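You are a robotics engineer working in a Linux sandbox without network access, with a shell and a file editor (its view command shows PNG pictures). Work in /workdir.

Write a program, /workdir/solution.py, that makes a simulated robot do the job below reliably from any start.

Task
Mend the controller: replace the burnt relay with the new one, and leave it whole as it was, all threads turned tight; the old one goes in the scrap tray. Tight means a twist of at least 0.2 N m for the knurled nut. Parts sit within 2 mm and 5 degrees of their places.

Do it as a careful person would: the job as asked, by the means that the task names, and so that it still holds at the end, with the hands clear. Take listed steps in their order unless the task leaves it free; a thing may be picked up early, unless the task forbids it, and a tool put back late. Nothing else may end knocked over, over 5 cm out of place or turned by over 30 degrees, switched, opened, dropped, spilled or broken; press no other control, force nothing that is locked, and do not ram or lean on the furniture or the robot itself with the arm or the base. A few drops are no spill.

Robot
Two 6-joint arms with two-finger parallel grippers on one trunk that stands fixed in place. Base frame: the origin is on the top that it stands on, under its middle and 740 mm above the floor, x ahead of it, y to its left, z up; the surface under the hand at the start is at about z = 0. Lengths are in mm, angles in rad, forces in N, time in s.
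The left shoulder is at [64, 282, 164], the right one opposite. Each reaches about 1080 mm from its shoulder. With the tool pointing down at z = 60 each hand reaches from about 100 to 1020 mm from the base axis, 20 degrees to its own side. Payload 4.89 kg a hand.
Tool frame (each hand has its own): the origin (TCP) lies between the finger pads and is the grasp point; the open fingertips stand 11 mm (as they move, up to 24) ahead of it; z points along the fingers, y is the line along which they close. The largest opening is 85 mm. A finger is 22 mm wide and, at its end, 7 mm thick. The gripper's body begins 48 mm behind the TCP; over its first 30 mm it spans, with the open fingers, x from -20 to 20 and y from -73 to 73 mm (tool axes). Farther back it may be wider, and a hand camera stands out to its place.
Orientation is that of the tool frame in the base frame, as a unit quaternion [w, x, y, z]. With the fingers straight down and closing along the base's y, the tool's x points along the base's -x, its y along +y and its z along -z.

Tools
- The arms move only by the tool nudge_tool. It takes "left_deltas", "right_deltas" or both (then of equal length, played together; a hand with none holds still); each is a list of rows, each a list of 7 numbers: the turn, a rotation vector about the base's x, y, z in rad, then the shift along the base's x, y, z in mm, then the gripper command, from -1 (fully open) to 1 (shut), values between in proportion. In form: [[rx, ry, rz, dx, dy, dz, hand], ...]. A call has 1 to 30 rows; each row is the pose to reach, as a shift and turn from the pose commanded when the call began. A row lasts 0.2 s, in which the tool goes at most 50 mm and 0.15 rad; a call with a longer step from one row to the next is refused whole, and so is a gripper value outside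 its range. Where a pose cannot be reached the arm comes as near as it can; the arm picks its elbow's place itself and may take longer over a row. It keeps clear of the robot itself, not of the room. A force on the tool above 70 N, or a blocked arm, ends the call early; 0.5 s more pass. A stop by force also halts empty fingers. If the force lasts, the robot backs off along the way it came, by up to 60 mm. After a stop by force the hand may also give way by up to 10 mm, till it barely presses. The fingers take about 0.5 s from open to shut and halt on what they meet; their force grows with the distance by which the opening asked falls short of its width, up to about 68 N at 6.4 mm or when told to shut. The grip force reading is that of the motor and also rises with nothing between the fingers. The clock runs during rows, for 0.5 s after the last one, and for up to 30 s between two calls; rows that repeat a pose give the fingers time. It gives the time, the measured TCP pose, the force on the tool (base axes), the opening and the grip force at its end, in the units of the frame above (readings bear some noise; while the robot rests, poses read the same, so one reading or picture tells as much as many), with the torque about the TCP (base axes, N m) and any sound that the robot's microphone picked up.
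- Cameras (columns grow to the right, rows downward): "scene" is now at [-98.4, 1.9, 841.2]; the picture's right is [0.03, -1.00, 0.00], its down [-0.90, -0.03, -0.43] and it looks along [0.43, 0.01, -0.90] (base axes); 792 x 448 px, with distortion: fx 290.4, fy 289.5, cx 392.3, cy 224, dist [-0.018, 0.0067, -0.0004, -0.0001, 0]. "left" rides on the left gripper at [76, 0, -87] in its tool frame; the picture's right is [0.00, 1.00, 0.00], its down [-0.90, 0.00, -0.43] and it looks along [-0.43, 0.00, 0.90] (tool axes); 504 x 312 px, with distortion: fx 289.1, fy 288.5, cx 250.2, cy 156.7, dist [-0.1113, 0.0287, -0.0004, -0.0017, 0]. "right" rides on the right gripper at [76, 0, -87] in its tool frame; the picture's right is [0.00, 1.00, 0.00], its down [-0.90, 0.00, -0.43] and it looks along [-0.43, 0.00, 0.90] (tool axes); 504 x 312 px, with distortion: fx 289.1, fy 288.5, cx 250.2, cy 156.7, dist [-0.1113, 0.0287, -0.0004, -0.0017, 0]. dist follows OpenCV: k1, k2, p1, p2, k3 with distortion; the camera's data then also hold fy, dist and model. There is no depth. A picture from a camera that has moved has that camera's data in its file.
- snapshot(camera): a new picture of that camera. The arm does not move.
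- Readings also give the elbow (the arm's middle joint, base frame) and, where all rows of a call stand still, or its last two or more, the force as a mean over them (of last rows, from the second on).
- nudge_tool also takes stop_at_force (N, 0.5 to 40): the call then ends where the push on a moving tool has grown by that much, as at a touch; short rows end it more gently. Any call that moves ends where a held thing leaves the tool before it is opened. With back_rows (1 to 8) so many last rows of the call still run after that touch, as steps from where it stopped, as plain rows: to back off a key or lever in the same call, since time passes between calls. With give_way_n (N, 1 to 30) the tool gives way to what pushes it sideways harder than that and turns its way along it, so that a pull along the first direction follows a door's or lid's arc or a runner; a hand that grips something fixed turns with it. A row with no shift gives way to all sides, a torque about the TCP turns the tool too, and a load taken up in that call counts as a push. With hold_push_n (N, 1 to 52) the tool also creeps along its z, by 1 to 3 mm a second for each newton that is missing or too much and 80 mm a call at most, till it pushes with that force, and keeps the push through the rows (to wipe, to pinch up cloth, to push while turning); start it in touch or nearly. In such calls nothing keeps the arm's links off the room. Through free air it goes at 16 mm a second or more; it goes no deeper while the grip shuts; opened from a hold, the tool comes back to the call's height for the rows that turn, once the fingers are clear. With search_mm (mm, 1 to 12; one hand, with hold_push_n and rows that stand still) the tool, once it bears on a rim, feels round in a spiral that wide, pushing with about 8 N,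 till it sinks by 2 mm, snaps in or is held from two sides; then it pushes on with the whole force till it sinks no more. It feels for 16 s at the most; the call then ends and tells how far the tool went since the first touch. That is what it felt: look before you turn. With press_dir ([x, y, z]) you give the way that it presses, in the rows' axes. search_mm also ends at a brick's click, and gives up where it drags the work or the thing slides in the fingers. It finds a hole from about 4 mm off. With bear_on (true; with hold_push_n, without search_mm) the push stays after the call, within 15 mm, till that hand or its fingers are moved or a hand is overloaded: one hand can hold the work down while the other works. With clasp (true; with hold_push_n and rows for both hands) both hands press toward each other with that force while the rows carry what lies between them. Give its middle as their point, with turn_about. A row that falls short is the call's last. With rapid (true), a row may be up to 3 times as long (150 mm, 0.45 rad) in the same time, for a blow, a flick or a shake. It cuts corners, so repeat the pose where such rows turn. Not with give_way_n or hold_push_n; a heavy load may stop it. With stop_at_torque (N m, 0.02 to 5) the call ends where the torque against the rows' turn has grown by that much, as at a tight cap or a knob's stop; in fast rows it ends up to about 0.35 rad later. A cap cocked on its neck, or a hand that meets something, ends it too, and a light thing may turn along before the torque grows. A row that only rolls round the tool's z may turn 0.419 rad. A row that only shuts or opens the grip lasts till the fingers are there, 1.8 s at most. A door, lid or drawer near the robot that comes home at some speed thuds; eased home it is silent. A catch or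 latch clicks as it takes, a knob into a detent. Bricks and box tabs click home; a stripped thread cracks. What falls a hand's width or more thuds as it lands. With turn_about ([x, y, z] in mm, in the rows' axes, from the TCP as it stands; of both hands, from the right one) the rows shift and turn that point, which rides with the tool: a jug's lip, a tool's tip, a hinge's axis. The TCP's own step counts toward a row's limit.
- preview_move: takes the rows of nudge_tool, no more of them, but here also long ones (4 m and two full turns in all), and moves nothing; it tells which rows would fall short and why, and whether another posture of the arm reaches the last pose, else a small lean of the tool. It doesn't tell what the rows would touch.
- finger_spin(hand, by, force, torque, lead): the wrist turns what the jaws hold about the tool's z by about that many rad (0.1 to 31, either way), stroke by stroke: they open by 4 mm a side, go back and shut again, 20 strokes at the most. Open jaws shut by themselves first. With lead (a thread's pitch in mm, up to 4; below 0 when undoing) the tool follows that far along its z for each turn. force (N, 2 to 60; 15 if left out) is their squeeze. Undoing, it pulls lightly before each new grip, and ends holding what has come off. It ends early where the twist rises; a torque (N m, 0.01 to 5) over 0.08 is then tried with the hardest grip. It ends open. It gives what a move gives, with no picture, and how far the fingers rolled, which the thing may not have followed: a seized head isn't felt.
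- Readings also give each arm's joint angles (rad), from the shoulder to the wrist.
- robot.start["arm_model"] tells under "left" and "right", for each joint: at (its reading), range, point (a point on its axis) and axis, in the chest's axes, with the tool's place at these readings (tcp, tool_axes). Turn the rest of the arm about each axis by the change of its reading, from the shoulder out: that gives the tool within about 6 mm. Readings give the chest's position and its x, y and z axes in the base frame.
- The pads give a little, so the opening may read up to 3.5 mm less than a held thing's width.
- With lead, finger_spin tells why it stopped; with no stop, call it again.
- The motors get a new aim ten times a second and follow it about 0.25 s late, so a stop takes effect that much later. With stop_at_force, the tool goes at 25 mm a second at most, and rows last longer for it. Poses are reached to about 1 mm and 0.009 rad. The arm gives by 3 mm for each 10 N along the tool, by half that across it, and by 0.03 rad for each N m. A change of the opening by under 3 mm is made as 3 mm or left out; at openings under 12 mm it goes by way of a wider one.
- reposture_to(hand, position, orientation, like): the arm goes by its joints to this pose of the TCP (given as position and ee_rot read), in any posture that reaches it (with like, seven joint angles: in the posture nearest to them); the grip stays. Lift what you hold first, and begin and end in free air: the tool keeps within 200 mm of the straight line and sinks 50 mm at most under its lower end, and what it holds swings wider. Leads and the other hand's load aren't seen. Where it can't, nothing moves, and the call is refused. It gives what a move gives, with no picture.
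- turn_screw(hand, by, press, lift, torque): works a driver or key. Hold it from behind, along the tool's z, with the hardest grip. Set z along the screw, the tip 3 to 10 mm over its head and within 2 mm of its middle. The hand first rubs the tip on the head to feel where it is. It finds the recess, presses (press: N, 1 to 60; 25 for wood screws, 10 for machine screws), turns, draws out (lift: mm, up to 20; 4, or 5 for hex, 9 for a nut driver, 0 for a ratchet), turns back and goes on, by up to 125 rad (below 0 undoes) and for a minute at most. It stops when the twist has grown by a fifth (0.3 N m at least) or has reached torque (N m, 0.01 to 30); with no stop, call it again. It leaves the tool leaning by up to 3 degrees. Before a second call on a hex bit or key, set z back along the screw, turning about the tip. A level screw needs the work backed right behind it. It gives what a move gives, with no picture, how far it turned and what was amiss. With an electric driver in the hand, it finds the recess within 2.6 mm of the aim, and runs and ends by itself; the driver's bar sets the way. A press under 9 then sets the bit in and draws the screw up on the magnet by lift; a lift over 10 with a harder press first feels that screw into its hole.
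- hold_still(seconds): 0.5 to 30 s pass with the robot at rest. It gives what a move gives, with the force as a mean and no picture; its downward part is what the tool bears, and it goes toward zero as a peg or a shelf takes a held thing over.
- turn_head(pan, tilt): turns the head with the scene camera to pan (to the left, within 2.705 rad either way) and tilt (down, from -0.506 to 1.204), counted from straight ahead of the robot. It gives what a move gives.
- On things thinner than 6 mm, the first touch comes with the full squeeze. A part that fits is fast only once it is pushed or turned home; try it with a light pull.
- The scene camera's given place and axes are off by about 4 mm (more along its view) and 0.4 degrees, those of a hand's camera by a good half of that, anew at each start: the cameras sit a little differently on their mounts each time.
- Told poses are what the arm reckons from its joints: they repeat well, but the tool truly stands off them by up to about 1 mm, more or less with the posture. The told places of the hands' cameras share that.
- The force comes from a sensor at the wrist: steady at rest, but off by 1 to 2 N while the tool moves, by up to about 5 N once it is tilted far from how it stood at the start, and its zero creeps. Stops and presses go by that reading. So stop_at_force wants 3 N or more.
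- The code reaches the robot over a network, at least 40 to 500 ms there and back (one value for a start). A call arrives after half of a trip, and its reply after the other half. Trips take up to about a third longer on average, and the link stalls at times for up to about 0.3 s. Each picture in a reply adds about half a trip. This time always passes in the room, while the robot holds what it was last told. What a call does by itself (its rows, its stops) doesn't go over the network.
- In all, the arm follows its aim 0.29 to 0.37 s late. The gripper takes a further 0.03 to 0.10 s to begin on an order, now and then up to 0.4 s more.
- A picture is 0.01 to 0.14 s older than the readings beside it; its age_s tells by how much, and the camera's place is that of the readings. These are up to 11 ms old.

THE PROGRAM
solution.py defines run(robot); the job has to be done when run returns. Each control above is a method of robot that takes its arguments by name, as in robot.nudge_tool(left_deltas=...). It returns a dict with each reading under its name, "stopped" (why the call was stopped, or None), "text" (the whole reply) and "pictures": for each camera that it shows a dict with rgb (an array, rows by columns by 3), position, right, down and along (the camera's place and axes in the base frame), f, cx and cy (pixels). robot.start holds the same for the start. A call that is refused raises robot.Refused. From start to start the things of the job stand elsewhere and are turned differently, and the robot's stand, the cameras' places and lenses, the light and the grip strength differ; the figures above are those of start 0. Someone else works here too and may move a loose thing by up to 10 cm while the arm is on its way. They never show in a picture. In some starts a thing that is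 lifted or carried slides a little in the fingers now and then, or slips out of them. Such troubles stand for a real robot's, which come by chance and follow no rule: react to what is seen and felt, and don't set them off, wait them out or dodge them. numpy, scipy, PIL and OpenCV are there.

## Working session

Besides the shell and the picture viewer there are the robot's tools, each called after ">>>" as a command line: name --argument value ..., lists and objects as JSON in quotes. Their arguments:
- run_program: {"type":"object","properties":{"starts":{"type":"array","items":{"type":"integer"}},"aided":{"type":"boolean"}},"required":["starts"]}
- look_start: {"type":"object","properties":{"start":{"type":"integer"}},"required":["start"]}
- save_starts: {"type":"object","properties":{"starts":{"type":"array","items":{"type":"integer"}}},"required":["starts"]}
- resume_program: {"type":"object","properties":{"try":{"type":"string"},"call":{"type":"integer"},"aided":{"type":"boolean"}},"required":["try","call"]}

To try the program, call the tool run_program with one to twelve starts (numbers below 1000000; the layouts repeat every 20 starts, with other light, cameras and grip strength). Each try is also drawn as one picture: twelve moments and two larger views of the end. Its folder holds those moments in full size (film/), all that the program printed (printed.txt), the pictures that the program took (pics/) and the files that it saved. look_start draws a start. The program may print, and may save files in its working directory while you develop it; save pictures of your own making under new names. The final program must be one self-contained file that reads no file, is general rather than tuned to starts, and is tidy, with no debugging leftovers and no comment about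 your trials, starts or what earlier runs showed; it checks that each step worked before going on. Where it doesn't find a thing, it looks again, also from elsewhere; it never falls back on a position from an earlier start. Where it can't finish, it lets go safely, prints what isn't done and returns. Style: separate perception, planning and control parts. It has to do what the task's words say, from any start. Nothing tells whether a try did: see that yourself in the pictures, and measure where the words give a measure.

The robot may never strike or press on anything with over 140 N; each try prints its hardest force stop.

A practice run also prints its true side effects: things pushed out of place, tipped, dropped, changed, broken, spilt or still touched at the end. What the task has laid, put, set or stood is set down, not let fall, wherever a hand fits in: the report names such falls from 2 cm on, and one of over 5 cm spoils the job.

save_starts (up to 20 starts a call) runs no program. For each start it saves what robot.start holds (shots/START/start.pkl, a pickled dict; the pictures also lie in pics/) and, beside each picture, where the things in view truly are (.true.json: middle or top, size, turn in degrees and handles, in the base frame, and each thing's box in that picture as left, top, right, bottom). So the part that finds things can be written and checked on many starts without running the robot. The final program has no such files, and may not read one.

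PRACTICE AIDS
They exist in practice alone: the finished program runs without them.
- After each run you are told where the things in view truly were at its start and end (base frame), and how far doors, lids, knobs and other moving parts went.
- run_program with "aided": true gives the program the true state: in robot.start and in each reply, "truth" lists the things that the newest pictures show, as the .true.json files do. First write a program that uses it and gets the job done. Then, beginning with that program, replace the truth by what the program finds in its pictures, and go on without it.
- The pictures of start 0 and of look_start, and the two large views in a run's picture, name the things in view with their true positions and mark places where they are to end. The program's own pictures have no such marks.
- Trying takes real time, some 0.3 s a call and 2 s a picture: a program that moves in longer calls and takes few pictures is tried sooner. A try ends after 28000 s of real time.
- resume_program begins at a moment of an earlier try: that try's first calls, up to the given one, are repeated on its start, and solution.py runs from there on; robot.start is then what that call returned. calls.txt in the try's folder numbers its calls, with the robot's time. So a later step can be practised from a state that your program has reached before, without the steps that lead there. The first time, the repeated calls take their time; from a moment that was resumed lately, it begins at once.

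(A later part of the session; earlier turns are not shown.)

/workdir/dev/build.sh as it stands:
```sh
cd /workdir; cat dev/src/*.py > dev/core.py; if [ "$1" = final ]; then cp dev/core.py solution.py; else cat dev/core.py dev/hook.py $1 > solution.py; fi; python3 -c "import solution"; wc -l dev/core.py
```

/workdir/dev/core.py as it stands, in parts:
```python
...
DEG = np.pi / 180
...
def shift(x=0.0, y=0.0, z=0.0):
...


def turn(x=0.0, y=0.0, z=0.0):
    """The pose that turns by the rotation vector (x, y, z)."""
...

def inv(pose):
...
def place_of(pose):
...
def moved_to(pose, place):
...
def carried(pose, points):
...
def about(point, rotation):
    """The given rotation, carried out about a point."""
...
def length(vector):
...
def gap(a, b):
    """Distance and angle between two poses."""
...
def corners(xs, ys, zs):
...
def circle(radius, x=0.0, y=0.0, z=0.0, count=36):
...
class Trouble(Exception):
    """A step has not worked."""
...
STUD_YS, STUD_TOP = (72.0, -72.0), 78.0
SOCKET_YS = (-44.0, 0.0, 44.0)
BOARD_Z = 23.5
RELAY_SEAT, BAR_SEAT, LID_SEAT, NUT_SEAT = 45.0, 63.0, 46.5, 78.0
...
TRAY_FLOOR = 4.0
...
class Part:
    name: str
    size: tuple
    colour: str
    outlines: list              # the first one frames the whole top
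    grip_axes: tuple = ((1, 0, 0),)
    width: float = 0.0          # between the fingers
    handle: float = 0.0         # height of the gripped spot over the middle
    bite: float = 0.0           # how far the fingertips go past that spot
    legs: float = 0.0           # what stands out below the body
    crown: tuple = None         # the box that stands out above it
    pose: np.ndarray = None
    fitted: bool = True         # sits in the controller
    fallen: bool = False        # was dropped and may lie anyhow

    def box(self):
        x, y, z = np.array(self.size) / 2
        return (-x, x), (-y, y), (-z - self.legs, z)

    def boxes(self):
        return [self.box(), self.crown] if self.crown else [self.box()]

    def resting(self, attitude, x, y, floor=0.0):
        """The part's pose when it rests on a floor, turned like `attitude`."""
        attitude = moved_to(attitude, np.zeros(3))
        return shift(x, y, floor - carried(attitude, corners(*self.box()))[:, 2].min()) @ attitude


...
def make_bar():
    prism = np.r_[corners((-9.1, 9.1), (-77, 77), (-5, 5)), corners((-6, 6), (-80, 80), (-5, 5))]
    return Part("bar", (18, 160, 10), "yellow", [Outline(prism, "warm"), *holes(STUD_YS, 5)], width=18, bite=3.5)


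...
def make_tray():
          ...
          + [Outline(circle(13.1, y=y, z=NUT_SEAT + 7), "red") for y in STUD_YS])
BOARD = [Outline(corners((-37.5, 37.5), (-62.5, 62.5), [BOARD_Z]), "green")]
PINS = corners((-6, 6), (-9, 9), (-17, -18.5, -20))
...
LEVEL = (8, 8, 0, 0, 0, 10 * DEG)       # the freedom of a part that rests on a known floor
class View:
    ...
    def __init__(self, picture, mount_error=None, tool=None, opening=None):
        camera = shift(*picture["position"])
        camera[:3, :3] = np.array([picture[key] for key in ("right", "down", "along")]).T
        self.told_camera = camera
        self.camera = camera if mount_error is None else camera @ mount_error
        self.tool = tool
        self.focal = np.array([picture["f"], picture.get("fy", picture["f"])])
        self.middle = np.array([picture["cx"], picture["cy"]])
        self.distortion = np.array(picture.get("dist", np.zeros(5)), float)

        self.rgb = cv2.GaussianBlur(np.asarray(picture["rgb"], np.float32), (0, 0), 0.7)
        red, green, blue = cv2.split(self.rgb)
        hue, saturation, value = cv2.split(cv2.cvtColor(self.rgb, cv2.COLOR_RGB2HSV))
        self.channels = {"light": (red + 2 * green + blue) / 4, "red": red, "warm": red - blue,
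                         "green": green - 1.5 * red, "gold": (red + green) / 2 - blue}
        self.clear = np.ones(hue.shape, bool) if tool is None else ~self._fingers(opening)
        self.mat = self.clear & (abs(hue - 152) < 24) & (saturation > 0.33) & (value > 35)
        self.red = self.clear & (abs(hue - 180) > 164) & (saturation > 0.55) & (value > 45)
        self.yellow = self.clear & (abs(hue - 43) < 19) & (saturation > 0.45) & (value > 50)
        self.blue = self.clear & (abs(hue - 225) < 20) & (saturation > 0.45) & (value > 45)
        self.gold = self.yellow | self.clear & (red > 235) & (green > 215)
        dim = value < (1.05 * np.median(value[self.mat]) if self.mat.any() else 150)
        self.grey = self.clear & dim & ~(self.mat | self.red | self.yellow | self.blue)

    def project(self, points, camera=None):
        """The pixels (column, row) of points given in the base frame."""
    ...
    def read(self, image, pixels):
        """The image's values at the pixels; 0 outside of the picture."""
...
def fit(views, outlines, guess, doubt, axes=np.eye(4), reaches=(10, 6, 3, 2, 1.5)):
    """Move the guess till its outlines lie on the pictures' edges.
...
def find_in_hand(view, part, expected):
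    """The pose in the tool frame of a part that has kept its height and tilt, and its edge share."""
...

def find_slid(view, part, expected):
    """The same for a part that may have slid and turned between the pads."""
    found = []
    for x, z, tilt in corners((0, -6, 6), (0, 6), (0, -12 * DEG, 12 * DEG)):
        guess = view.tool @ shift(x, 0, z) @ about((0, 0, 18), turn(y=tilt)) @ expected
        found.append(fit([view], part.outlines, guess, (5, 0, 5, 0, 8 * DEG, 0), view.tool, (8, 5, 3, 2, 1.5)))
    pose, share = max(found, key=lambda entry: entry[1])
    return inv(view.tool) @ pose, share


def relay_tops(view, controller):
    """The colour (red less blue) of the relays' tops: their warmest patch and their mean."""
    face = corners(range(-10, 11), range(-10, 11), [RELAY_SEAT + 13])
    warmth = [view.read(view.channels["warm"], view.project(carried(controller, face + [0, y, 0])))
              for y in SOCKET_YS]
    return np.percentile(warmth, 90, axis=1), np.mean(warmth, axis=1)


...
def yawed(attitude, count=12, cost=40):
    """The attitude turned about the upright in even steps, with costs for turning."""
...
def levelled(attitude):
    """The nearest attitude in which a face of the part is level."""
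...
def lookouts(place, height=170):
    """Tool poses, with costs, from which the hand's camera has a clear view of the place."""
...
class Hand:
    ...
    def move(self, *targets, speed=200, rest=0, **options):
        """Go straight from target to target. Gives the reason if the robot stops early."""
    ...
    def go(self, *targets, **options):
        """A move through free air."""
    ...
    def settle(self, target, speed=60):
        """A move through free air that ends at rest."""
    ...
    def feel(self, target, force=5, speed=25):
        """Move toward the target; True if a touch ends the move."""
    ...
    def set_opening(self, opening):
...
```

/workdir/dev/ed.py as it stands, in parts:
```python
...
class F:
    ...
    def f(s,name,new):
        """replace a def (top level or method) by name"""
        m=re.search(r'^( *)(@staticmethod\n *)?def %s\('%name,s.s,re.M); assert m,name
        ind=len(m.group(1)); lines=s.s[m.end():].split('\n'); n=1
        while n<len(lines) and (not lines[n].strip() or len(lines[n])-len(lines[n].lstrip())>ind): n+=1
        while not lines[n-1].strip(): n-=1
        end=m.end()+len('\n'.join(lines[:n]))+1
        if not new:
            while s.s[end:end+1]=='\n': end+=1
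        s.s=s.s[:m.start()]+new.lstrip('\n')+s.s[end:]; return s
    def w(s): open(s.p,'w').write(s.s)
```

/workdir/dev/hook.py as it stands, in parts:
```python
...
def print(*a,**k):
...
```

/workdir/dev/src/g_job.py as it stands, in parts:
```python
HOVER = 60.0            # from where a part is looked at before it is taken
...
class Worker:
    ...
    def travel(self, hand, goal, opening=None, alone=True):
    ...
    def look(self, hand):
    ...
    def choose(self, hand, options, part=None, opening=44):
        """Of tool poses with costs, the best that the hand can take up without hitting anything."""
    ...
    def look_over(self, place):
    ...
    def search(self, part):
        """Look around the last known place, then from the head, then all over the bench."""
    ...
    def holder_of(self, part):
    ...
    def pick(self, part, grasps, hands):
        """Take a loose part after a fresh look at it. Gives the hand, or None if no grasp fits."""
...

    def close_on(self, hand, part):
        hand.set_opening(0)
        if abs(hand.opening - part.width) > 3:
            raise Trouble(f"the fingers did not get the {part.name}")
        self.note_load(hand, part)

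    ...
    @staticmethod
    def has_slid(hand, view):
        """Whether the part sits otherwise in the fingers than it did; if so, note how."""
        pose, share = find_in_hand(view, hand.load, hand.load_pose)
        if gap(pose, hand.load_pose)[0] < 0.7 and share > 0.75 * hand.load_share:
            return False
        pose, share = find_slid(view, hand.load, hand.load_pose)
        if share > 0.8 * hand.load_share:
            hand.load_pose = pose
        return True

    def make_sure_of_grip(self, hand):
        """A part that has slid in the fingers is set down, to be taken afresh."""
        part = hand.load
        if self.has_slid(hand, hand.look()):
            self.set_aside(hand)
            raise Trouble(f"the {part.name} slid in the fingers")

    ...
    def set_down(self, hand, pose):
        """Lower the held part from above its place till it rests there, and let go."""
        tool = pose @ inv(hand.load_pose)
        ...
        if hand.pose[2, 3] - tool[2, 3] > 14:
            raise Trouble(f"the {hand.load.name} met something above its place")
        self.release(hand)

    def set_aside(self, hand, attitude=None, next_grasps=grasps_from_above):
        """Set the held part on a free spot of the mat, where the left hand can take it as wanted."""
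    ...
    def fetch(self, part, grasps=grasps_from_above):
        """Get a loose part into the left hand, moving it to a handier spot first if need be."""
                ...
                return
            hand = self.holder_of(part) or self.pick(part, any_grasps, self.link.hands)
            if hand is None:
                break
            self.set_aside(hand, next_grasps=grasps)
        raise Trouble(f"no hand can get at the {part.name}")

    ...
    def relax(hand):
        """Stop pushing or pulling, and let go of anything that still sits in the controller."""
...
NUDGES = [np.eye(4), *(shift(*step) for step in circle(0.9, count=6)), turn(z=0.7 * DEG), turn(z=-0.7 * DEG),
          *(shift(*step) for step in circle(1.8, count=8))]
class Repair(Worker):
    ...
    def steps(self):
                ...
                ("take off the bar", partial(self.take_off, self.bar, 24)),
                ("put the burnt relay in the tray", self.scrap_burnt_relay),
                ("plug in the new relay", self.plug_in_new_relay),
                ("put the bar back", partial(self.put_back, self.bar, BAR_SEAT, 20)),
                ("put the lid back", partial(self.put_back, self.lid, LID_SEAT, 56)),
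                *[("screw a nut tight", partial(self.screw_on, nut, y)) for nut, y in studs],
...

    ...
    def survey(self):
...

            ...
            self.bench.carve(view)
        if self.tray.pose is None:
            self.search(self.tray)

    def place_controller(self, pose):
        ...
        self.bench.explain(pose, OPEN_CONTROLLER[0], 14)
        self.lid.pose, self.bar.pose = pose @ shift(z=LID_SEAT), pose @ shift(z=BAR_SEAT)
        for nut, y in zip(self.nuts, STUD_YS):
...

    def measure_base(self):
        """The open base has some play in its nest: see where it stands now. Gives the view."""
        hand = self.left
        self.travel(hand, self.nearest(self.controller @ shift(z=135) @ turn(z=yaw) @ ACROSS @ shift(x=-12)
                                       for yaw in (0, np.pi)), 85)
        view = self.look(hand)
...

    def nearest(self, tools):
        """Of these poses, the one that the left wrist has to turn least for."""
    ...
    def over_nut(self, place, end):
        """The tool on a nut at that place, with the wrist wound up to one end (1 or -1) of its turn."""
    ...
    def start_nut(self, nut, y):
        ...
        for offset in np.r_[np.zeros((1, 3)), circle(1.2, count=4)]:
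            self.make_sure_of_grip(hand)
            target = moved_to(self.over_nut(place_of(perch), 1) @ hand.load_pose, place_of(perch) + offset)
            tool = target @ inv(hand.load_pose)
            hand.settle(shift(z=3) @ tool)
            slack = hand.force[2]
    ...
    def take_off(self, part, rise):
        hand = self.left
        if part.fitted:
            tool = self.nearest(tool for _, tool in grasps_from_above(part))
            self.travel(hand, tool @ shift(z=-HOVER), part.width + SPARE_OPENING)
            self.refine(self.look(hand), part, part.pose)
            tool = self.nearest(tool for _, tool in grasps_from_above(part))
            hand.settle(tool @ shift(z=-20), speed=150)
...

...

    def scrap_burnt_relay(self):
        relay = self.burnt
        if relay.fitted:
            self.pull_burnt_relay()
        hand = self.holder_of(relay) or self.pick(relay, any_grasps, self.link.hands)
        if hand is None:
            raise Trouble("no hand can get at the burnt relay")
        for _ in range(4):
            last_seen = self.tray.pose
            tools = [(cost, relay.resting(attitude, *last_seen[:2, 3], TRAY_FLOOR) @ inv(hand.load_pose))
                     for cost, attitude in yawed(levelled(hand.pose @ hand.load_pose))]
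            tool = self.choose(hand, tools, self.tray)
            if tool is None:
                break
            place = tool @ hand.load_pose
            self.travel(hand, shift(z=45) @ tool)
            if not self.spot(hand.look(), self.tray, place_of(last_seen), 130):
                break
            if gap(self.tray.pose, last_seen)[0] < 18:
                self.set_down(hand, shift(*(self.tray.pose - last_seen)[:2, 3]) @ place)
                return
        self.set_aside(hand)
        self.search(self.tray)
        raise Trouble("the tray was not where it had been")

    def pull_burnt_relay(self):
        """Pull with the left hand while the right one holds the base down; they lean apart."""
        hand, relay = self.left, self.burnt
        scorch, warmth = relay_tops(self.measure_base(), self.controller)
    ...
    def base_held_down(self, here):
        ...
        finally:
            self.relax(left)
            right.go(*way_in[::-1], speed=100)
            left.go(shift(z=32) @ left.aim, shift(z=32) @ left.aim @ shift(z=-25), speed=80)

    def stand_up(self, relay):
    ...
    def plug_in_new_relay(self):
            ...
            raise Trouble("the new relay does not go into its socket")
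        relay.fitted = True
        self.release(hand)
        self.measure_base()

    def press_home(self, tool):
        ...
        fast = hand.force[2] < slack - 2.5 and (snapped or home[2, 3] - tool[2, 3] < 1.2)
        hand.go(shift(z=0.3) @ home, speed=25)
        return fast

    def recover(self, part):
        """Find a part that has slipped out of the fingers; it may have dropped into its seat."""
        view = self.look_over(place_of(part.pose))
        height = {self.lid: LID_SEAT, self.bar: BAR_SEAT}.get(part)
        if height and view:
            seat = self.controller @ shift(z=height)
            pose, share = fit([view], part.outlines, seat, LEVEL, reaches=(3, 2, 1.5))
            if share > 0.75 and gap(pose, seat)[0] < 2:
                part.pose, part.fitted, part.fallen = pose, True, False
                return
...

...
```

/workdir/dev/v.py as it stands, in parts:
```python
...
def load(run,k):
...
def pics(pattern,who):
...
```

View /workdir/dev/out.png

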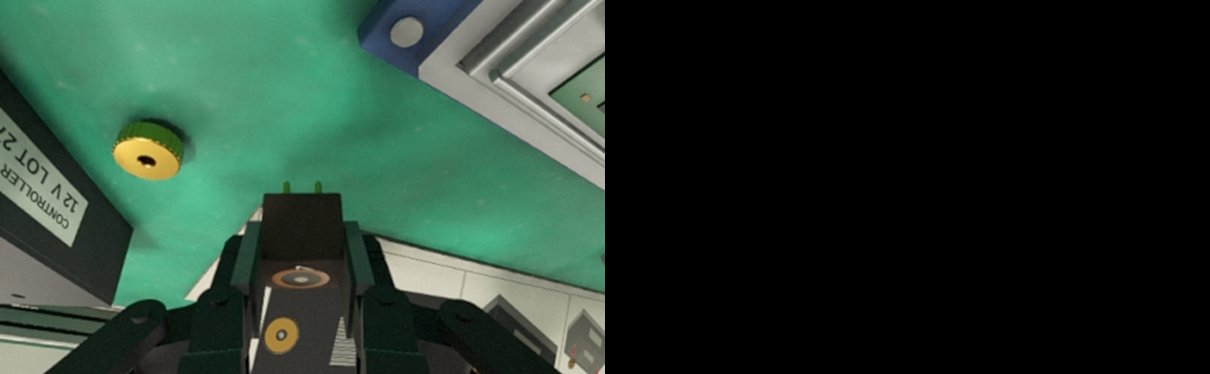

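```bash
cd /workdir && cat > /tmp/p.py <<'E'
import sys; sys.path.insert(0,'/workdir/dev')
from ed import *
F('b').r('corners((-37.5, 37.5), (-62.5, 62.5), [BOARD_Z]), "green")','corners((-37, 37), (-62, 62), [BOARD_Z]), "dark")').r('BOARD_Z = 23.5','BOARD_Z = 23.6').w()
F('c').r('"green": green - 1.5 * red','"dark": -red').w()
d=F('d')
d.f('find_slid','''
def find_slid(view, part, expected):
    """The same for a part that may have slid and turned between the pads."""
    found = []
    for x, z, tilt in corners((0, -5, 5), (0, -6), (0, -10 * DEG, 10 * DEG)):
        guess = shift(z=z) @ view.tool @ shift(x) @ about((0, 0, 18), turn(y=tilt)) @ expected
        found.append(fit([view], part.outlines, guess, (5, 0.1, 5, 0, 8 * DEG, 0), view.tool, (8, 5, 3, 2, 1.5)))
    pose, share = max(found, key=lambda entry: entry[1] - gap(entry[0], view.tool @ expected)[1] / 2)
    return inv(view.tool) @ pose, share
''')
d.w()
g=F('g')
g.f('has_slid','''
    @staticmethod
    def check_grip(hand):
        """See how the part sits in the fingers now. Gives the view."""
        view = hand.look()
        pose, share = find_in_hand(view, hand.load, hand.load_pose)
        if gap(pose, hand.load_pose)[0] > 0.7 or share < 0.85 * hand.load_share:
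            slid, slid_share = find_slid(view, hand.load, hand.load_pose)
            if slid_share >= share:
                pose, share = slid, slid_share
        if share > 0.55:
            hand.load_pose, hand.load_share = pose, share
        return view
''')
g.f('make_sure_of_grip','')
g.r('self.has_slid(hand, hand.look())','self.check_grip(hand)')
g.r('''            self.make_sure_of_grip(hand)
            target = moved_to(self.over_nut(place_of(perch), 1) @ hand.load_pose, place_of(perch) + offset)
            tool = target @ inv(hand.load_pose)
''','''            self.check_grip(hand)
            if length(hand.load_pose[:2, 3]) > 3.5 or abs(hand.load_pose[2, 2]) < np.cos(5 * DEG):
                break
            target = moved_to(self.over_nut(place_of(perch), 1) @ hand.load_pose, place_of(perch) + offset)
            tool = target @ inv(hand.load_pose)
''')
g.r('self.make_sure_of_grip(hand)','self.check_grip(hand)',0)
g.r('''            raise Trouble(f"the {hand.load.name} met something above its place")
        self.release(hand)
''','''            raise Trouble(f"the {hand.load.name} met something above its place")
        self.release(hand, pose)
''')
g.f('release','''
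    @staticmethod
    def release(hand, pose):
        hand.load.pose, hand.load = pose, None
        hand.set_opening(hand.load_width + 12)
        hand.settle(hand.aim @ shift(z=-HOVER), speed=150)
''')
g.f('put_back','''
    def put_back(self, part, height):
        hand = self.left
        self.fetch(part)
        seat = self.controller @ shift(z=height)
        seat = self.nearest(seat @ turn(z=yaw) @ inv(hand.load_pose) for yaw in (0, np.pi)) @ hand.load_pose
        clear = shift(z=STUD_TOP + 12 + part.size[2] / 2 - height)
        self.travel(hand, clear @ seat @ inv(hand.load_pose))
        if not self.thread_on_studs(seat):
            hand.feel(clear @ seat @ inv(hand.load_pose), 15)
            self.set_aside(hand)
            self.measure_base()
            raise Trouble(f"the {part.name} does not go over the studs")
        part.fallen = True
        self.release(hand, seat)
        if not self.is_seated(self.look(hand), part, seat):
            raise Trouble(f"the {part.name} does not sit right")

    def thread_on_studs(self, seat):
        """Lower the held part till its holes have gone over the studs; True if it gets to its seat."""
        hand = self.left
        tips = STUD_TOP - seat[2, 3] - hand.load.hole_mouth
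        for nudge in NUDGES:
            self.check_grip(hand)
            tool = seat @ nudge @ inv(hand.load_pose)
            hand.settle(shift(z=max(hand.aim[2, 3] - tool[2, 3], tips + 3)) @ tool)
            if hand.feel(shift(z=tips + 2) @ tool):
                return False
            if not hand.feel(shift(z=tips - 3) @ tool, 4, speed=4) or hand.pose[2, 3] < tool[2, 3] + tips - 2:
                hand.feel(shift(z=-3) @ tool, 14, speed=10)
                if hand.pose[2, 3] < tool[2, 3] + 2.5:
                    return True
            hand.settle(shift(z=tips + 8) @ tool, speed=25)
        return False

    @staticmethod
    def is_seated(view, part, seat):
        pose, share = fit([view], part.outlines, seat, LEVEL, reaches=(4, 3, 2, 1.5))
        distance, angle = gap(pose, seat)
        if share > 0.7 and distance < 2 and angle < 3 * DEG:
            part.pose, part.fitted, part.fallen = pose, True, False
            return True
        return False
''')
g.r('BAR_SEAT, 20)','BAR_SEAT)').r('LID_SEAT, 56)','LID_SEAT)')
g.r('''        relay.fitted = True
        self.release(hand)
''','''        relay.fitted = True
        self.release(hand, seat)
''')
g.r('''        hand.go(shift(z=0.3) @ home, speed=25)
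''','''        hand.go(shift(z=-4) @ home, home, speed=15)
''')
g.f('recover','''
    def recover(self, part):
        """Find a part that has slipped out of the fingers; it may have dropped into its seat."""
        height = {self.lid: LID_SEAT, self.bar: BAR_SEAT}.get(part)
        if height and gap(part.pose, self.controller)[0] < 150:
            if self.is_seated(self.look_over(place_of(self.controller)), part, self.controller @ shift(z=height)):
                return
        self.search(part)
''')
g.r('''            self.relax(left)
            right.go(*way_in[::-1], speed=100)
''','''            self.relax(left)
            right.move(way_in[-1], speed=60, rest=3)
            right.go(*way_in[::-1], speed=120)
''')
g.f('scrap_burnt_relay','''
    def scrap_burnt_relay(self):
        relay, tray = self.burnt, self.tray
        if relay.fitted:
            self.search(tray)
            self.pull_burnt_relay()
        hand = self.take(relay)
        for _ in range(4):
            spot = tray.pose[:2, 3]
            tool = self.choose(hand, [(cost, relay.resting(attitude, *spot, TRAY_FLOOR) @ inv(hand.load_pose))
                                      for cost, attitude in yawed(levelled(hand.pose @ hand.load_pose))], tray)
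            if tool is None:
                break
            place = tool @ hand.load_pose
            self.travel(hand, shift(z=25) @ tool)
            if sees_tray(self.check_grip(hand), tray):
                self.set_down(hand, place)
                return
            lookout = self.choose(hand, lookouts(spot, 130))
            if lookout is None:
                break
            self.travel(hand, lookout)
            if not self.spot(hand.look(), tray, place_of(tray.pose), 150):
                break
        self.set_aside(hand)
        self.search(tray)
        raise Trouble("the burnt relay could not be taken to the tray")
''')
g.r('''    def close_on(self''','''    def take(self, part):
        """Get a loose part into either hand, in any way. Gives the hand."""
        hand = self.holder_of(part) or self.pick(part, any_grasps, self.link.hands)
        if hand is None:
            part.fallen = True
            raise Trouble(f"no hand can get at the {part.name}")
        return hand

    def close_on(self''')
g.r('''            hand = self.holder_of(part) or self.pick(part, any_grasps, self.link.hands)
            if hand is None:
                break
            self.set_aside(hand, next_grasps=grasps)
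        raise Trouble(f"no hand can get at the {part.name}")''','''            self.set_aside(self.take(part), next_grasps=grasps)
        raise Trouble(f"the left hand cannot get at the {part.name}")''')
g.r('''        if self.tray.pose is None:
            self.search(self.tray)
''','''        self.search(self.tray)
''')
g.r('''            self.search(tray)
            self.pull_burnt_relay()''','''            self.pull_burnt_relay()''')
g.r('''        hand = self.left
        self.fetch(part)
        seat = self.controller @ shift(z=height)''','''        if part.fitted:
            return
        hand = self.left
        self.fetch(part)
        seat = self.controller @ shift(z=height)''')
g.w()
b=F('b')
b.r('''    crown: tuple''','''    hole_mouth: float = 0.0     # height over the middle at which a stud enters it
    crown: tuple''')
b.r('bite=6,\n                crown','bite=6,\n                hole_mouth=21.5, crown').r('width=18, bite=3.5)','\n                width=18, bite=3.5, hole_mouth=-5)')
b.s=b.s.replace(', \n',',\n'); b.w()
d=F('d'); d.r('def relay_tops','''def sees_tray(view, tray):
    """Whether the tray's floor shows red to all sides of where its middle is believed to be."""
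    return all(view.share(view.red, carried(tray.pose, arc)) > 0.5 for arc in np.split(circle(36, z=-7), 4)
               if view.read(view.clear, view.project(carried(tray.pose, arc))).sum() > 5
               ) and view.share(view.red, carried(tray.pose, circle(36, z=-7))) > 0.6


def relay_tops''')
d.f('sees_tray','''
def sees_tray(view, tray):
    """Whether red floor shows all round the place where the tray's middle is believed to be."""
    return view.share(view.red, carried(tray.pose, circle(38, z=TRAY_FLOOR - tray.size[2] / 2))) > 0.75
''')
d.w()
E
python3 /tmp/p.py && bash dev/build.sh; cd dev; python3 - <<'E'
from v import *
for r,k,v in pics('022_*','look<scrap_burnt'):
    t=make_tray(); t.pose=v.d['parts'][4][1]; print(r,v.share(v.red,carried(t.pose,circle(38,z=-7))),v.read(v.clear,v.project(carried(t.pose,circle(38,z=-7)))).sum())
E
```

```text
1611 dev/core.py
022_start0 1.0 36.0
022_start1 1.0 36.0
022_start3 1.0 36.0
022_start4 1.0 36.0
```

>>> run_program --starts '[0,2,5,6,7,8,9,10,11,13,14,17]' --aided true

```text
start 0: the program ran to its end; ended at 658 s after 509 calls; force stops 0; side effects: none; picture: runs/023_start0/film.png
truly, at the start (base frame, mm): finned lid middle [270.0, 60.0, 56.0], turned -90.0 degrees; new relay middle [154.0, 68.0, 14.0], turned -125.0 degrees; knurled nut middle [270.0, 132.0, 78.0], turned -90.0 degrees; knurled nut middle [270.0, -12.0, 78.0], turned -90.0 degrees; scrap tray top [254.0, -179.0, 4.0], turned -62.0 degrees; parts bin middle [590.0, -305.0, 35.0], turned -91.0 degrees; heat sink middle [560.0, -306.0, 14.0], turned -91.0 degrees; heat sink middle [619.0, -305.0, 14.0], turned -92.0 degrees; leaflet middle [525.0, 173.0, 133.0], turned -89.0 degrees; capacitor middle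 [545.0, -428.0, 23.0], turned -88.0 degrees; capacitor middle [588.0, -428.0, 23.0], turned -87.0 degrees; parts bin middle [590.0, -450.0, 35.0], turned -88.0 degrees; capacitor middle [547.0, -474.0, 23.0], turned -90.0 degrees; scrap tray middle [254.0, -179.0, 11.0], turned -62.0 degrees; capacitor middle [590.0, -473.0, 23.0], turned -88.0 degrees; controller base middle [270.0, 60.0, 44.0], turned -90.0 degrees
truly, at the end (base frame, mm): hold-down bar middle [108.0, -139.0, 5.0], turned -120.0 degrees; finned lid middle [450.0, -180.0, 34.0], turned -150.0 degrees; timer relay middle [270.0, 104.0, 41.0], turned -90.0 degrees; new relay middle [150.0, 81.0, 17.0], turned -96.0 degrees; pump relay middle [270.0, 16.0, 41.0], turned -90.0 degrees; knurled nut middle [409.0, -100.0, 7.0], turned 64.0 degrees; burnt relay middle [255.0, -178.0, 21.0], turned -90.0 degrees; scrap tray top [254.0, -179.0, 4.0], turned -62.0 degrees; controller base middle [270.0, 60.0, 44.0], turned -90.0 degrees; scrap tray middle [254.0, -179.0, 11.0], turned -62.0 degrees; capacitor middle [547.0, -474.0, 23.0], turned -90.0 degrees; capacitor middle [545.0, -428.0, 23.0], turned -88.0 degrees; capacitor middle [590.0, -473.0, 23.0], turned -88.0 degrees; capacitor middle [588.0, -428.0, 23.0], turned -87.0 degrees; parts bin middle [590.0, -450.0, 35.0], turned -88.0 degrees; leaflet middle [525.0, 173.0, 133.0], turned -89.0 degrees
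Giving up: the new relay does not stay where it was seen. Not done: pl

start 2: the program ran to its end; ended at 673 s after 372 calls; force stops 0; side effects: none; picture: runs/023_start2/film.png
truly, at the start (base frame, mm): finned lid middle [320.0, 60.0, 56.0], turned -90.0 degrees; new relay middle [226.0, 230.0, 14.0], turned -178.0 degrees; knurled nut middle [320.0, 132.0, 78.0], turned -90.0 degrees; knurled nut middle [320.0, -12.0, 78.0], turned -90.0 degrees; scrap tray top [438.0, 114.0, 4.0], turned 98.0 degrees; leaflet middle [616.0, 19.0, 133.0], turned -92.0 degrees; parts bin middle [640.0, -305.0, 35.0], turned -91.0 degrees; heat sink middle [610.0, -306.0, 14.0], turned -91.0 degrees; heat sink middle [669.0, -305.0, 14.0], turned -92.0 degrees; capacitor middle [595.0, -428.0, 23.0], turned -88.0 degrees; capacitor middle [638.0, -429.0, 23.0], turned -87.0 degrees; parts bin middle [640.0, -450.0, 35.0], turned -88.0 degrees; capacitor middle [597.0, -474.0, 23.0], turned -90.0 degrees; capacitor middle [640.0, -474.0, 23.0], turned -88.0 degrees; scrap tray middle [438.0, 114.0, 11.0], turned 98.0 degrees
truly, at the end (base frame, mm): finned lid middle [320.0, 61.0, 55.0], turned -90.0 degrees; knurled nut middle [320.0, 132.0, 78.0], turned 165.0 degrees; knurled nut middle [320.0, -12.0, 78.0], turned -50.0 degrees; burnt relay middle [439.0, 116.0, 21.0], turned -90.0 degrees; scrap tray top [438.0, 114.0, 4.0], turned 98.0 degrees; capacitor middle [597.0, -474.0, 23.0], turned -90.0 degrees; capacitor middle [595.0, -428.0, 23.0], turned -88.0 degrees; capacitor middle [640.0, -474.0, 23.0], turned -88.0 degrees; capacitor middle [638.0, -429.0, 23.0], turned -87.0 degrees; parts bin middle [640.0, -450.0, 35.0], turned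 -88.0 degrees; heat sink middle [610.0, -306.0, 14.0], turned -91.0 degrees; parts bin middle [640.0, -305.0, 35.0], turned -91.0 degrees
The relay is replaced and the controller is closed and tight.

start 5: the program ran to its end; ended at 1298 s after 1049 calls; force stops 0; side effects: none; picture: runs/023_start5/film.png
truly, at the start (base frame, mm): finned lid middle [220.0, 60.0, 56.0], turned -90.0 degrees; new relay middle [186.0, 279.0, 14.0], turned -155.0 degrees; knurled nut middle [220.0, 132.0, 78.0], turned -90.0 degrees; knurled nut middle [220.0, -12.0, 78.0], turned -90.0 degrees; scrap tray top [237.0, -203.0, 4.0], turned -80.0 degrees; leaflet middle [484.0, 145.0, 133.0], turned -92.0 degrees; parts bin middle [540.0, -305.0, 35.0], turned -91.0 degrees; controller base middle [220.0, 60.0, 44.0], turned -90.0 degrees; heat sink middle [569.0, -305.0, 14.0], turned -92.0 degrees; heat sink middle [510.0, -306.0, 14.0], turned -91.0 degrees; capacitor middle [538.0, -429.0, 23.0], turned -87.0 degrees; capacitor middle [495.0, -428.0, 23.0], turned -88.0 degrees; parts bin middle [540.0, -450.0, 35.0], turned -88.0 degrees; capacitor middle [540.0, -474.0, 23.0], turned -88.0 degrees; capacitor middle [497.0, -474.0, 23.0], turned -90.0 degrees
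truly, at the end (base frame, mm): hold-down bar middle [109.0, -141.0, 5.0], turned -88.0 degrees; finned lid middle [370.0, 439.0, 34.0], turned -150.0 degrees; timer relay middle [220.0, 104.0, 41.0], turned -90.0 degrees; new relay middle [220.0, 60.0, 41.0], turned -90.0 degrees; pump relay middle [220.0, 16.0, 41.0], turned -90.0 degrees; knurled nut middle [336.0, 141.0, 7.0], turned 1.0 degrees; knurled nut middle [348.0, -115.0, 7.0], turned 67.0 degrees; burnt relay middle [237.0, -201.0, 21.0], turned -90.0 degrees; scrap tray top [237.0, -203.0, 4.0], turned -80.0 degrees; scrap tray middle [237.0, -203.0, 11.0], turned -80.0 degrees; controller base middle [220.0, 60.0, 44.0], turned -90.0 degrees; heat sink middle [510.0, -306.0, 14.0], turned -91.0 degrees
Giving up: the left hand cannot get at the bar. Not done: put the bar

start 6: the program ran to its end; ended at 803 s after 486 calls; force stops 0; side effects: none; picture: runs/023_start6/film.png
truly, at the start (base frame, mm): finned lid middle [270.0, 110.0, 56.0], turned -90.0 degrees; knurled nut middle [270.0, 182.0, 78.0], turned -90.0 degrees; knurled nut middle [270.0, 38.0, 78.0], turned -90.0 degrees; scrap tray top [339.0, -86.0, 4.0], turned -78.0 degrees; leaflet middle [554.0, 60.0, 133.0], turned -86.0 degrees; parts bin middle [590.0, -255.0, 35.0], turned -91.0 degrees; heat sink middle [560.0, -256.0, 14.0], turned -91.0 degrees; heat sink middle [619.0, -255.0, 14.0], turned -92.0 degrees; scrap tray middle [339.0, -86.0, 11.0], turned -78.0 degrees; capacitor middle [545.0, -378.0, 23.0], turned -88.0 degrees; capacitor middle [588.0, -378.0, 23.0], turned -87.0 degrees; parts bin middle [590.0, -400.0, 35.0], turned -88.0 degrees; capacitor middle [547.0, -424.0,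 23.0], turned -90.0 degrees; capacitor middle [590.0, -423.0, 23.0], turned -88.0 degrees
truly, at the end (base frame, mm): finned lid middle [270.0, 110.0, 56.0], turned -90.0 degrees; knurled nut middle [270.0, 182.0, 78.0], turned -18.0 degrees; knurled nut middle [270.0, 38.0, 78.0], turned -33.0 degrees; burnt relay middle [339.0, -85.0, 21.0], turned -90.0 degrees; scrap tray top [339.0, -86.0, 4.0], turned -78.0 degrees; capacitor middle [547.0, -424.0, 23.0], turned -90.0 degrees; capacitor middle [545.0, -378.0, 23.0], turned -88.0 degrees; capacitor middle [590.0, -423.0, 23.0], turned -88.0 degrees; parts bin middle [590.0, -400.0, 35.0], turned -88.0 degrees; capacitor middle [588.0, -378.0, 23.0], turned -87.0 degrees; heat sink middle [560.0, -256.0, 14.0], turned -91.0 degrees
The relay is replaced and the controller is closed and tight.

start 7: the program ran to its end; ended at 818 s after 455 calls; force stops 0; side effects: none; picture: runs/023_start7/film.png
truly, at the start (base frame, mm): finned lid middle [320.0, 110.0, 56.0], turned -90.0 degrees; new relay middle [427.0, 173.0, 14.0], turned -88.0 degrees; knurled nut middle [320.0, 182.0, 78.0], turned -90.0 degrees; knurled nut middle [320.0, 38.0, 78.0], turned -90.0 degrees; scrap tray top [374.0, -128.0, 4.0], turned -101.0 degrees; parts bin middle [640.0, -255.0, 35.0], turned -91.0 degrees; heat sink middle [610.0, -256.0, 14.0], turned -91.0 degrees; heat sink middle [669.0, -255.0, 14.0], turned -92.0 degrees; capacitor middle [638.0, -379.0, 23.0], turned -87.0 degrees; capacitor middle [595.0, -378.0, 23.0], turned -88.0 degrees; leaflet middle [613.0, 149.0, 133.0], turned -84.0 degrees; parts bin middle [640.0, -400.0, 35.0], turned -88.0 degrees; capacitor middle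 [640.0, -424.0, 23.0], turned -88.0 degrees; capacitor middle [597.0, -424.0, 23.0], turned -90.0 degrees; scrap tray middle [374.0, -128.0, 11.0], turned -101.0 degrees; controller base middle [320.0, 110.0, 44.0], turned -90.0 degrees
truly, at the end (base frame, mm): finned lid middle [320.0, 109.0, 55.0], turned -90.0 degrees; knurled nut middle [320.0, 182.0, 78.0], turned -7.0 degrees; knurled nut middle [320.0, 38.0, 78.0], turned -68.0 degrees; burnt relay middle [374.0, -127.0, 21.0], turned -91.0 degrees; scrap tray top [374.0, -128.0, 4.0], turned -101.0 degrees; capacitor middle [597.0, -424.0, 23.0], turned -90.0 degrees; capacitor middle [595.0, -378.0, 23.0], turned -88.0 degrees; capacitor middle [640.0, -424.0, 23.0], turned -88.0 degrees; parts bin middle [640.0, -400.0, 35.0], turned -88.0 degrees; capacitor middle [638.0, -379.0, 23.0], turned -87.0 degrees
The relay is replaced and the controller is closed and tight.

start 8: the program ran to its end; ended at 668 s after 389 calls; force stops 0; side effects: none; picture: runs/023_start8/film.png
truly, at the start (base frame, mm): finned lid middle [270.0, 60.0, 56.0], turned -90.0 degrees; new relay middle [373.0, 333.0, 14.0], turned -141.0 degrees; knurled nut middle [270.0, 132.0, 78.0], turned -90.0 degrees; knurled nut middle [270.0, -12.0, 78.0], turned -90.0 degrees; scrap tray top [250.0, -171.0, 4.0], turned -99.0 degrees; parts bin middle [590.0, -305.0, 35.0], turned -91.0 degrees; heat sink middle [619.0, -305.0, 14.0], turned -92.0 degrees; heat sink middle [560.0, -306.0, 14.0], turned -91.0 degrees; capacitor middle [588.0, -429.0, 23.0], turned -87.0 degrees; leaflet middle [546.0, -6.0, 133.0], turned -92.0 degrees; capacitor middle [545.0, -428.0, 23.0], turned -88.0 degrees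; parts bin middle [590.0, -450.0, 35.0], turned -88.0 degrees; capacitor middle [590.0, -474.0, 23.0], turned -88.0 degrees; capacitor middle [547.0, -474.0, 23.0], turned -90.0 degrees; tray middle [990.0, 420.0, 71.0], turned 90.0 degrees
truly, at the end (base frame, mm): finned lid middle [270.0, 59.0, 55.0], turned -90.0 degrees; knurled nut middle [270.0, 132.0, 78.0], turned 166.0 degrees; knurled nut middle [270.0, -12.0, 78.0], turned -82.0 degrees; burnt relay middle [250.0, -169.0, 21.0], turned -90.0 degrees; scrap tray top [250.0, -171.0, 4.0], turned -99.0 degrees; capacitor middle [547.0, -474.0, 23.0], turned -90.0 degrees; capacitor middle [545.0, -428.0, 23.0], turned -88.0 degrees; capacitor middle [590.0, -474.0, 23.0], turned -88.0 degrees; capacitor middle [588.0, -429.0, 23.0], turned -87.0 degrees; parts bin middle [590.0, -450.0, 35.0], turned -88.0 degrees; heat sink middle [560.0, -306.0, 14.0], turned -91.0 degrees; parts bin middle [590.0, -305.0, 35.0], turned -91.0 degrees; heat sink middle [619.0, -305.0, 14.0], turned -92.0 degrees
The relay is replaced and the controller is closed and tight.

start 9: the program ran to its end; ended at 770 s after 408 calls; force stops 0; side effects: none; picture: runs/023_start9/film.png
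truly, at the start (base frame, mm): finned lid middle [270.0, 60.0, 56.0], turned -90.0 degrees; new relay middle [329.0, 314.0, 14.0], turned -131.0 degrees; knurled nut middle [270.0, 132.0, 78.0], turned -90.0 degrees; knurled nut middle [270.0, -12.0, 78.0], turned -90.0 degrees; scrap tray top [336.0, -135.0, 4.0], turned -87.0 degrees; parts bin middle [590.0, -305.0, 35.0], turned -91.0 degrees; heat sink middle [619.0, -305.0, 14.0], turned -92.0 degrees; heat sink middle [560.0, -306.0, 14.0], turned -91.0 degrees; capacitor middle [588.0, -429.0, 23.0], turned -87.0 degrees; capacitor middle [545.0, -428.0, 23.0], turned -88.0 degrees; parts bin middle [590.0, -450.0, 35.0], turned -88.0 degrees; leaflet middle [579.0, 158.0, 133.0], turned -86.0 degrees; capacitor middle [590.0, -474.0, 23.0], turned -88.0 degrees; capacitor middle [547.0, -474.0, 23.0], turned -90.0 degrees; scrap tray middle [336.0, -135.0, 11.0], turned -87.0 degrees
truly, at the end (base frame, mm): finned lid middle [270.0, 59.0, 55.0], turned -90.0 degrees; knurled nut middle [270.0, 132.0, 78.0], turned -31.0 degrees; knurled nut middle [270.0, -12.0, 78.0], turned -71.0 degrees; burnt relay middle [335.0, -133.0, 21.0], turned -90.0 degrees; scrap tray top [336.0, -135.0, 4.0], turned -87.0 degrees; capacitor middle [547.0, -474.0, 23.0], turned -90.0 degrees; capacitor middle [545.0, -428.0, 23.0], turned -88.0 degrees; capacitor middle [590.0, -474.0, 23.0], turned -88.0 degrees; parts bin middle [590.0, -450.0, 35.0], turned -88.0 degrees; capacitor middle [588.0, -429.0, 23.0], turned -87.0 degrees; heat sink middle [560.0, -306.0, 14.0], turned -91.0 degrees; parts bin middle [590.0, -305.0, 35.0], turned -91.0 degrees; heat sink middle [619.0, -305.0, 14.0], turned -92.0 degrees
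The relay is replaced and the controller is closed and tight.

start 10: the program ran to its end; ended at 1153 s after 916 calls; force stops 0; side effects: none; picture: runs/023_start10/film.png
truly, at the start (base frame, mm): finned lid middle [270.0, 60.0, 56.0], turned -90.0 degrees; new relay middle [378.0, 42.0, 14.0], turned -159.0 degrees; knurled nut middle [270.0, 132.0, 78.0], turned -90.0 degrees; knurled nut middle [270.0, -12.0, 78.0], turned -90.0 degrees; scrap tray top [348.0, -167.0, 4.0], turned -107.0 degrees; leaflet middle [554.0, 131.0, 133.0], turned -95.0 degrees; parts bin middle [590.0, -305.0, 35.0], turned -91.0 degrees; heat sink middle [560.0, -306.0, 14.0], turned -91.0 degrees; heat sink middle [619.0, -305.0, 14.0], turned -92.0 degrees; scrap tray middle [348.0, -167.0, 11.0], turned -107.0 degrees; capacitor middle [545.0, -428.0, 23.0], turned -88.0 degrees; capacitor middle [588.0, -428.0, 23.0], turned -87.0 degrees; parts bin middle [590.0, -450.0, 35.0], turned -88.0 degrees; controller base middle [270.0, 60.0, 44.0], turned -90.0 degrees; capacitor middle [547.0, -474.0, 23.0], turned -90.0 degrees; capacitor middle [590.0, -473.0, 23.0], turned -88.0 degrees
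truly, at the end (base frame, mm): finned lid middle [371.0, 420.0, 34.0], turned -90.0 degrees; timer relay middle [270.0, 104.0, 41.0], turned -90.0 degrees; new relay middle [190.0, -198.0, 17.0], turned 82.0 degrees; knurled nut middle [130.0, 121.0, 7.0], turned 29.0 degrees; knurled nut middle [131.0, -120.0, 7.0], turned 3.0 degrees; burnt relay middle [348.0, -166.0, 21.0], turned -90.0 degrees; scrap tray top [348.0, -167.0, 4.0], turned -107.0 degrees; scrap tray middle [348.0, -167.0, 11.0], turned -107.0 degrees; controller base middle [270.0, 60.0, 44.0], turned -90.0 degrees; capacitor middle [547.0, -474.0, 23.0], turned -90.0 degrees; capacitor middle [545.0, -428.0, 23.0], turned -88.0 degrees; capacitor middle [590.0, -473.0, 23.0], turned -88.0 degrees; capacitor middle [588.0, -428.0, 23.0], turned -87.0 degrees; parts bin middle [590.0, -450.0, 35.0], turned -88.0 degrees; heat sink middle [560.0, -306.0, 14.0], turned -91.0 degrees; parts bin middle [590.0, -305.0, 35.0], turned -91.0 degrees
Giving up: the left hand cannot get at the new relay. Not done: plug i

start 11: the program ran to its end; ended at 755 s after 382 calls; force stops 0; side effects: none; picture: runs/023_start11/film.png
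truly, at the start (base frame, mm): finned lid middle [320.0, 110.0, 56.0], turned -90.0 degrees; new relay middle [416.0, 361.0, 14.0], turned -138.0 degrees; knurled nut middle [320.0, 182.0, 78.0], turned -90.0 degrees; knurled nut middle [320.0, 38.0, 78.0], turned -90.0 degrees; scrap tray top [447.0, -108.0, 4.0], turned -90.0 degrees; leaflet middle [610.0, 200.0, 133.0], turned -85.0 degrees; scrap tray middle [447.0, -108.0, 11.0], turned -90.0 degrees; heat sink middle [610.0, -256.0, 14.0], turned -91.0 degrees; parts bin middle [640.0, -255.0, 35.0], turned -91.0 degrees; heat sink middle [669.0, -255.0, 14.0], turned -92.0 degrees; capacitor middle [595.0, -378.0, 23.0], turned -88.0 degrees; capacitor middle [638.0, -379.0, 23.0], turned -87.0 degrees; parts bin middle [640.0, -400.0, 35.0], turned -88.0 degrees; capacitor middle [597.0, -424.0, 23.0], turned -90.0 degrees; capacitor middle [640.0, -424.0, 23.0], turned -88.0 degrees; controller base middle [320.0, 110.0, 44.0], turned -90.0 degrees
truly, at the end (base frame, mm): finned lid middle [320.0, 109.0, 55.0], turned -90.0 degrees; knurled nut middle [320.0, 182.0, 78.0], turned -3.0 degrees; knurled nut middle [320.0, 38.0, 78.0], turned -45.0 degrees; burnt relay middle [448.0, -106.0, 21.0], turned -90.0 degrees; scrap tray top [447.0, -108.0, 4.0], turned -90.0 degrees; capacitor middle [597.0, -424.0, 23.0], turned -90.0 degrees; capacitor middle [595.0, -378.0, 23.0], turned -88.0 degrees; capacitor middle [640.0, -424.0, 23.0], turned -88.0 degrees; parts bin middle [640.0, -400.0, 35.0], turned -88.0 degrees; capacitor middle [638.0, -379.0, 23.0], turned -87.0 degrees
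The relay is replaced and the controller is closed and tight.

start 13: the program ran to its end; ended at 861 s after 435 calls; force stops 0; side effects: none; picture: runs/023_start13/film.png
truly, at the start (base frame, mm): finned lid middle [320.0, 110.0, 56.0], turned -90.0 degrees; new relay middle [412.0, 199.0, 14.0], turned 143.0 degrees; knurled nut middle [320.0, 182.0, 78.0], turned -90.0 degrees; knurled nut middle [320.0, 38.0, 78.0], turned -90.0 degrees; scrap tray top [344.0, -120.0, 4.0], turned -75.0 degrees; heat sink middle [610.0, -256.0, 14.0], turned -91.0 degrees; parts bin middle [640.0, -255.0, 35.0], turned -91.0 degrees; heat sink middle [669.0, -255.0, 14.0], turned -92.0 degrees; scrap tray middle [344.0, -120.0, 11.0], turned -75.0 degrees; capacitor middle [595.0, -378.0, 23.0], turned -88.0 degrees; leaflet middle [597.0, 206.0, 133.0], turned -82.0 degrees; capacitor middle [638.0, -379.0, 23.0], turned -87.0 degrees; parts bin middle [640.0, -400.0, 35.0], turned -88.0 degrees; capacitor middle [597.0, -424.0, 23.0], turned -90.0 degrees; capacitor middle [640.0, -424.0, 23.0], turned -88.0 degrees; controller base middle [320.0, 110.0, 44.0], turned -90.0 degrees
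truly, at the end (base frame, mm): finned lid middle [320.0, 110.0, 55.0], turned -90.0 degrees; knurled nut middle [320.0, 182.0, 78.0], turned -18.0 degrees; knurled nut middle [320.0, 38.0, 78.0], turned -62.0 degrees; burnt relay middle [344.0, -119.0, 21.0], turned -91.0 degrees; scrap tray top [344.0, -120.0, 4.0], turned -75.0 degrees; capacitor middle [597.0, -424.0, 23.0], turned -90.0 degrees; capacitor middle [595.0, -378.0, 23.0], turned -88.0 degrees; capacitor middle [640.0, -424.0, 23.0], turned -88.0 degrees; parts bin middle [640.0, -400.0, 35.0], turned -88.0 degrees; capacitor middle [638.0, -379.0, 23.0], turned -87.0 degrees; leaflet middle [597.0, 206.0, 133.0], turned -82.0 degrees
The relay is replaced and the controller is closed and tight.

start 14: the program ran to its end; ended at 649 s after 308 calls; force stops 0; side effects: none; picture: runs/023_start14/film.png
truly, at the start (base frame, mm): finned lid middle [220.0, 110.0, 56.0], turned -90.0 degrees; new relay middle [93.0, 168.0, 14.0], turned 162.0 degrees; knurled nut middle [220.0, 182.0, 78.0], turned -90.0 degrees; knurled nut middle [220.0, 38.0, 78.0], turned -90.0 degrees; scrap tray top [347.0, -118.0, 4.0], turned -117.0 degrees; leaflet middle [503.0, 204.0, 133.0], turned -95.0 degrees; parts bin middle [540.0, -255.0, 35.0], turned -91.0 degrees; heat sink middle [569.0, -255.0, 14.0], turned -92.0 degrees; heat sink middle [510.0, -256.0, 14.0], turned -91.0 degrees; scrap tray middle [347.0, -118.0, 11.0], turned -117.0 degrees; tray middle [940.0, 470.0, 71.0], turned 90.0 degrees; capacitor middle [538.0, -378.0, 23.0], turned -87.0 degrees; capacitor middle [495.0, -378.0, 23.0], turned -88.0 degrees
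truly, at the end (base frame, mm): hold-down bar middle [170.0, -160.0, 5.0], turned -150.0 degrees; finned lid middle [289.0, -261.0, 34.0], turned 150.0 degrees; timer relay middle [220.0, 154.0, 41.0], turned -90.0 degrees; new relay middle [93.0, 168.0, 14.0], turned 162.0 degrees; pump relay middle [220.0, 66.0, 41.0], turned -90.0 degrees; knurled nut middle [331.0, 229.0, 7.0], turned 2.0 degrees; knurled nut middle [109.0, -140.0, 7.0], turned 4.0 degrees; burnt relay middle [220.0, 110.0, 41.0], turned -90.0 degrees; scrap tray top [347.0, -118.0, 4.0], turned -117.0 degrees; controller base middle [220.0, 110.0, 44.0], turned -90.0 degrees; scrap tray middle [347.0, -118.0, 11.0], turned -117.0 degrees; leaflet middle [503.0, 204.0, 133.0], turned -95.0 degrees; parts bin middle [540.0, -255.0, 35.0], turned -91.0 degrees
Giving up: a pose was out of reach. Not done: put the burnt relay in t

start 17: the program ran to its end; ended at 818 s after 418 calls; force stops 0; side effects: none; picture: runs/023_start17/film.png
truly, at the start (base frame, mm): finned lid middle [320.0, 110.0, 56.0], turned -90.0 degrees; new relay middle [414.0, 236.0, 14.0], turned 144.0 degrees; knurled nut middle [320.0, 182.0, 78.0], turned -90.0 degrees; knurled nut middle [320.0, 38.0, 78.0], turned -90.0 degrees; scrap tray top [396.0, -141.0, 4.0], turned -58.0 degrees; leaflet middle [587.0, 63.0, 133.0], turned -91.0 degrees; heat sink middle [610.0, -256.0, 14.0], turned -91.0 degrees; parts bin middle [640.0, -255.0, 35.0], turned -91.0 degrees; scrap tray middle [396.0, -141.0, 11.0], turned -58.0 degrees; heat sink middle [669.0, -255.0, 14.0], turned -92.0 degrees; capacitor middle [595.0, -378.0, 23.0], turned -88.0 degrees; capacitor middle [638.0, -378.0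, 23.0], turned -87.0 degrees; parts bin middle [640.0, -400.0, 35.0], turned -88.0 degrees; capacitor middle [597.0, -424.0, 23.0], turned -90.0 degrees
truly, at the end (base frame, mm): finned lid middle [319.0, 110.0, 55.0], turned -90.0 degrees; knurled nut middle [320.0, 182.0, 78.0], turned 23.0 degrees; knurled nut middle [320.0, 38.0, 78.0], turned -29.0 degrees; burnt relay middle [396.0, -138.0, 21.0], turned -90.0 degrees; scrap tray top [396.0, -141.0, 4.0], turned -58.0 degrees; capacitor middle [597.0, -424.0, 23.0], turned -90.0 degrees; capacitor middle [595.0, -378.0, 23.0], turned -88.0 degrees; capacitor middle [640.0, -423.0, 23.0], turned -88.0 degrees; parts bin middle [640.0, -400.0, 35.0], turned -88.0 degrees; capacitor middle [638.0, -378.0, 23.0], turned -87.0 degrees
The relay is replaced and the controller is closed and tight.
```

```bash
cd /workdir; cat > dev/S <<'E'
#!/usr/bin/env python3
import sys,glob,re,collections
for f in sorted(glob.glob(f'/workdir/runs/{sys.argv[1]}*/log.txt'),key=lambda f:int(re.search(r'start(\d+)',f).group(1))):
    L=open(f).read().split('\n'); c=collections.OrderedDict()
    for i,l in enumerate(L):
        if l.startswith('TROUBLE'):
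            k=l[8:70].replace('the ','')
            if 'slipped' in l:
                m=re.match(r'C \S+ (\S+) . \[(.*?)\]',L[i+1]); k=k.replace(' out of fingers','')+' @'+(m.group(1)+' '+','.join('%.0f'%float(x) for x in m.group(2).split()) if m else '')
            c[k]=c.get(k,0)+1
    print(f.split('/')[-2][4:]+':','; '.join(k+(' x%d'%n if n>1 else '') for k,n in c.items()))
E
chmod +x dev/S; dev/S 023
```

```text
start0: new relay does not stay where it was seen x8
start2: 
start5: left hand cannot get at bar x8
start6: 
start7: 
start8: 
start9: 
start10: a pose was out of reach x4; left hand cannot get at new relay x6
start11: 
start13: fingers did not get new relay; there is no room to set new relay down
start14: a pose was out of reach x8
start17: nut does not catch its thread
```

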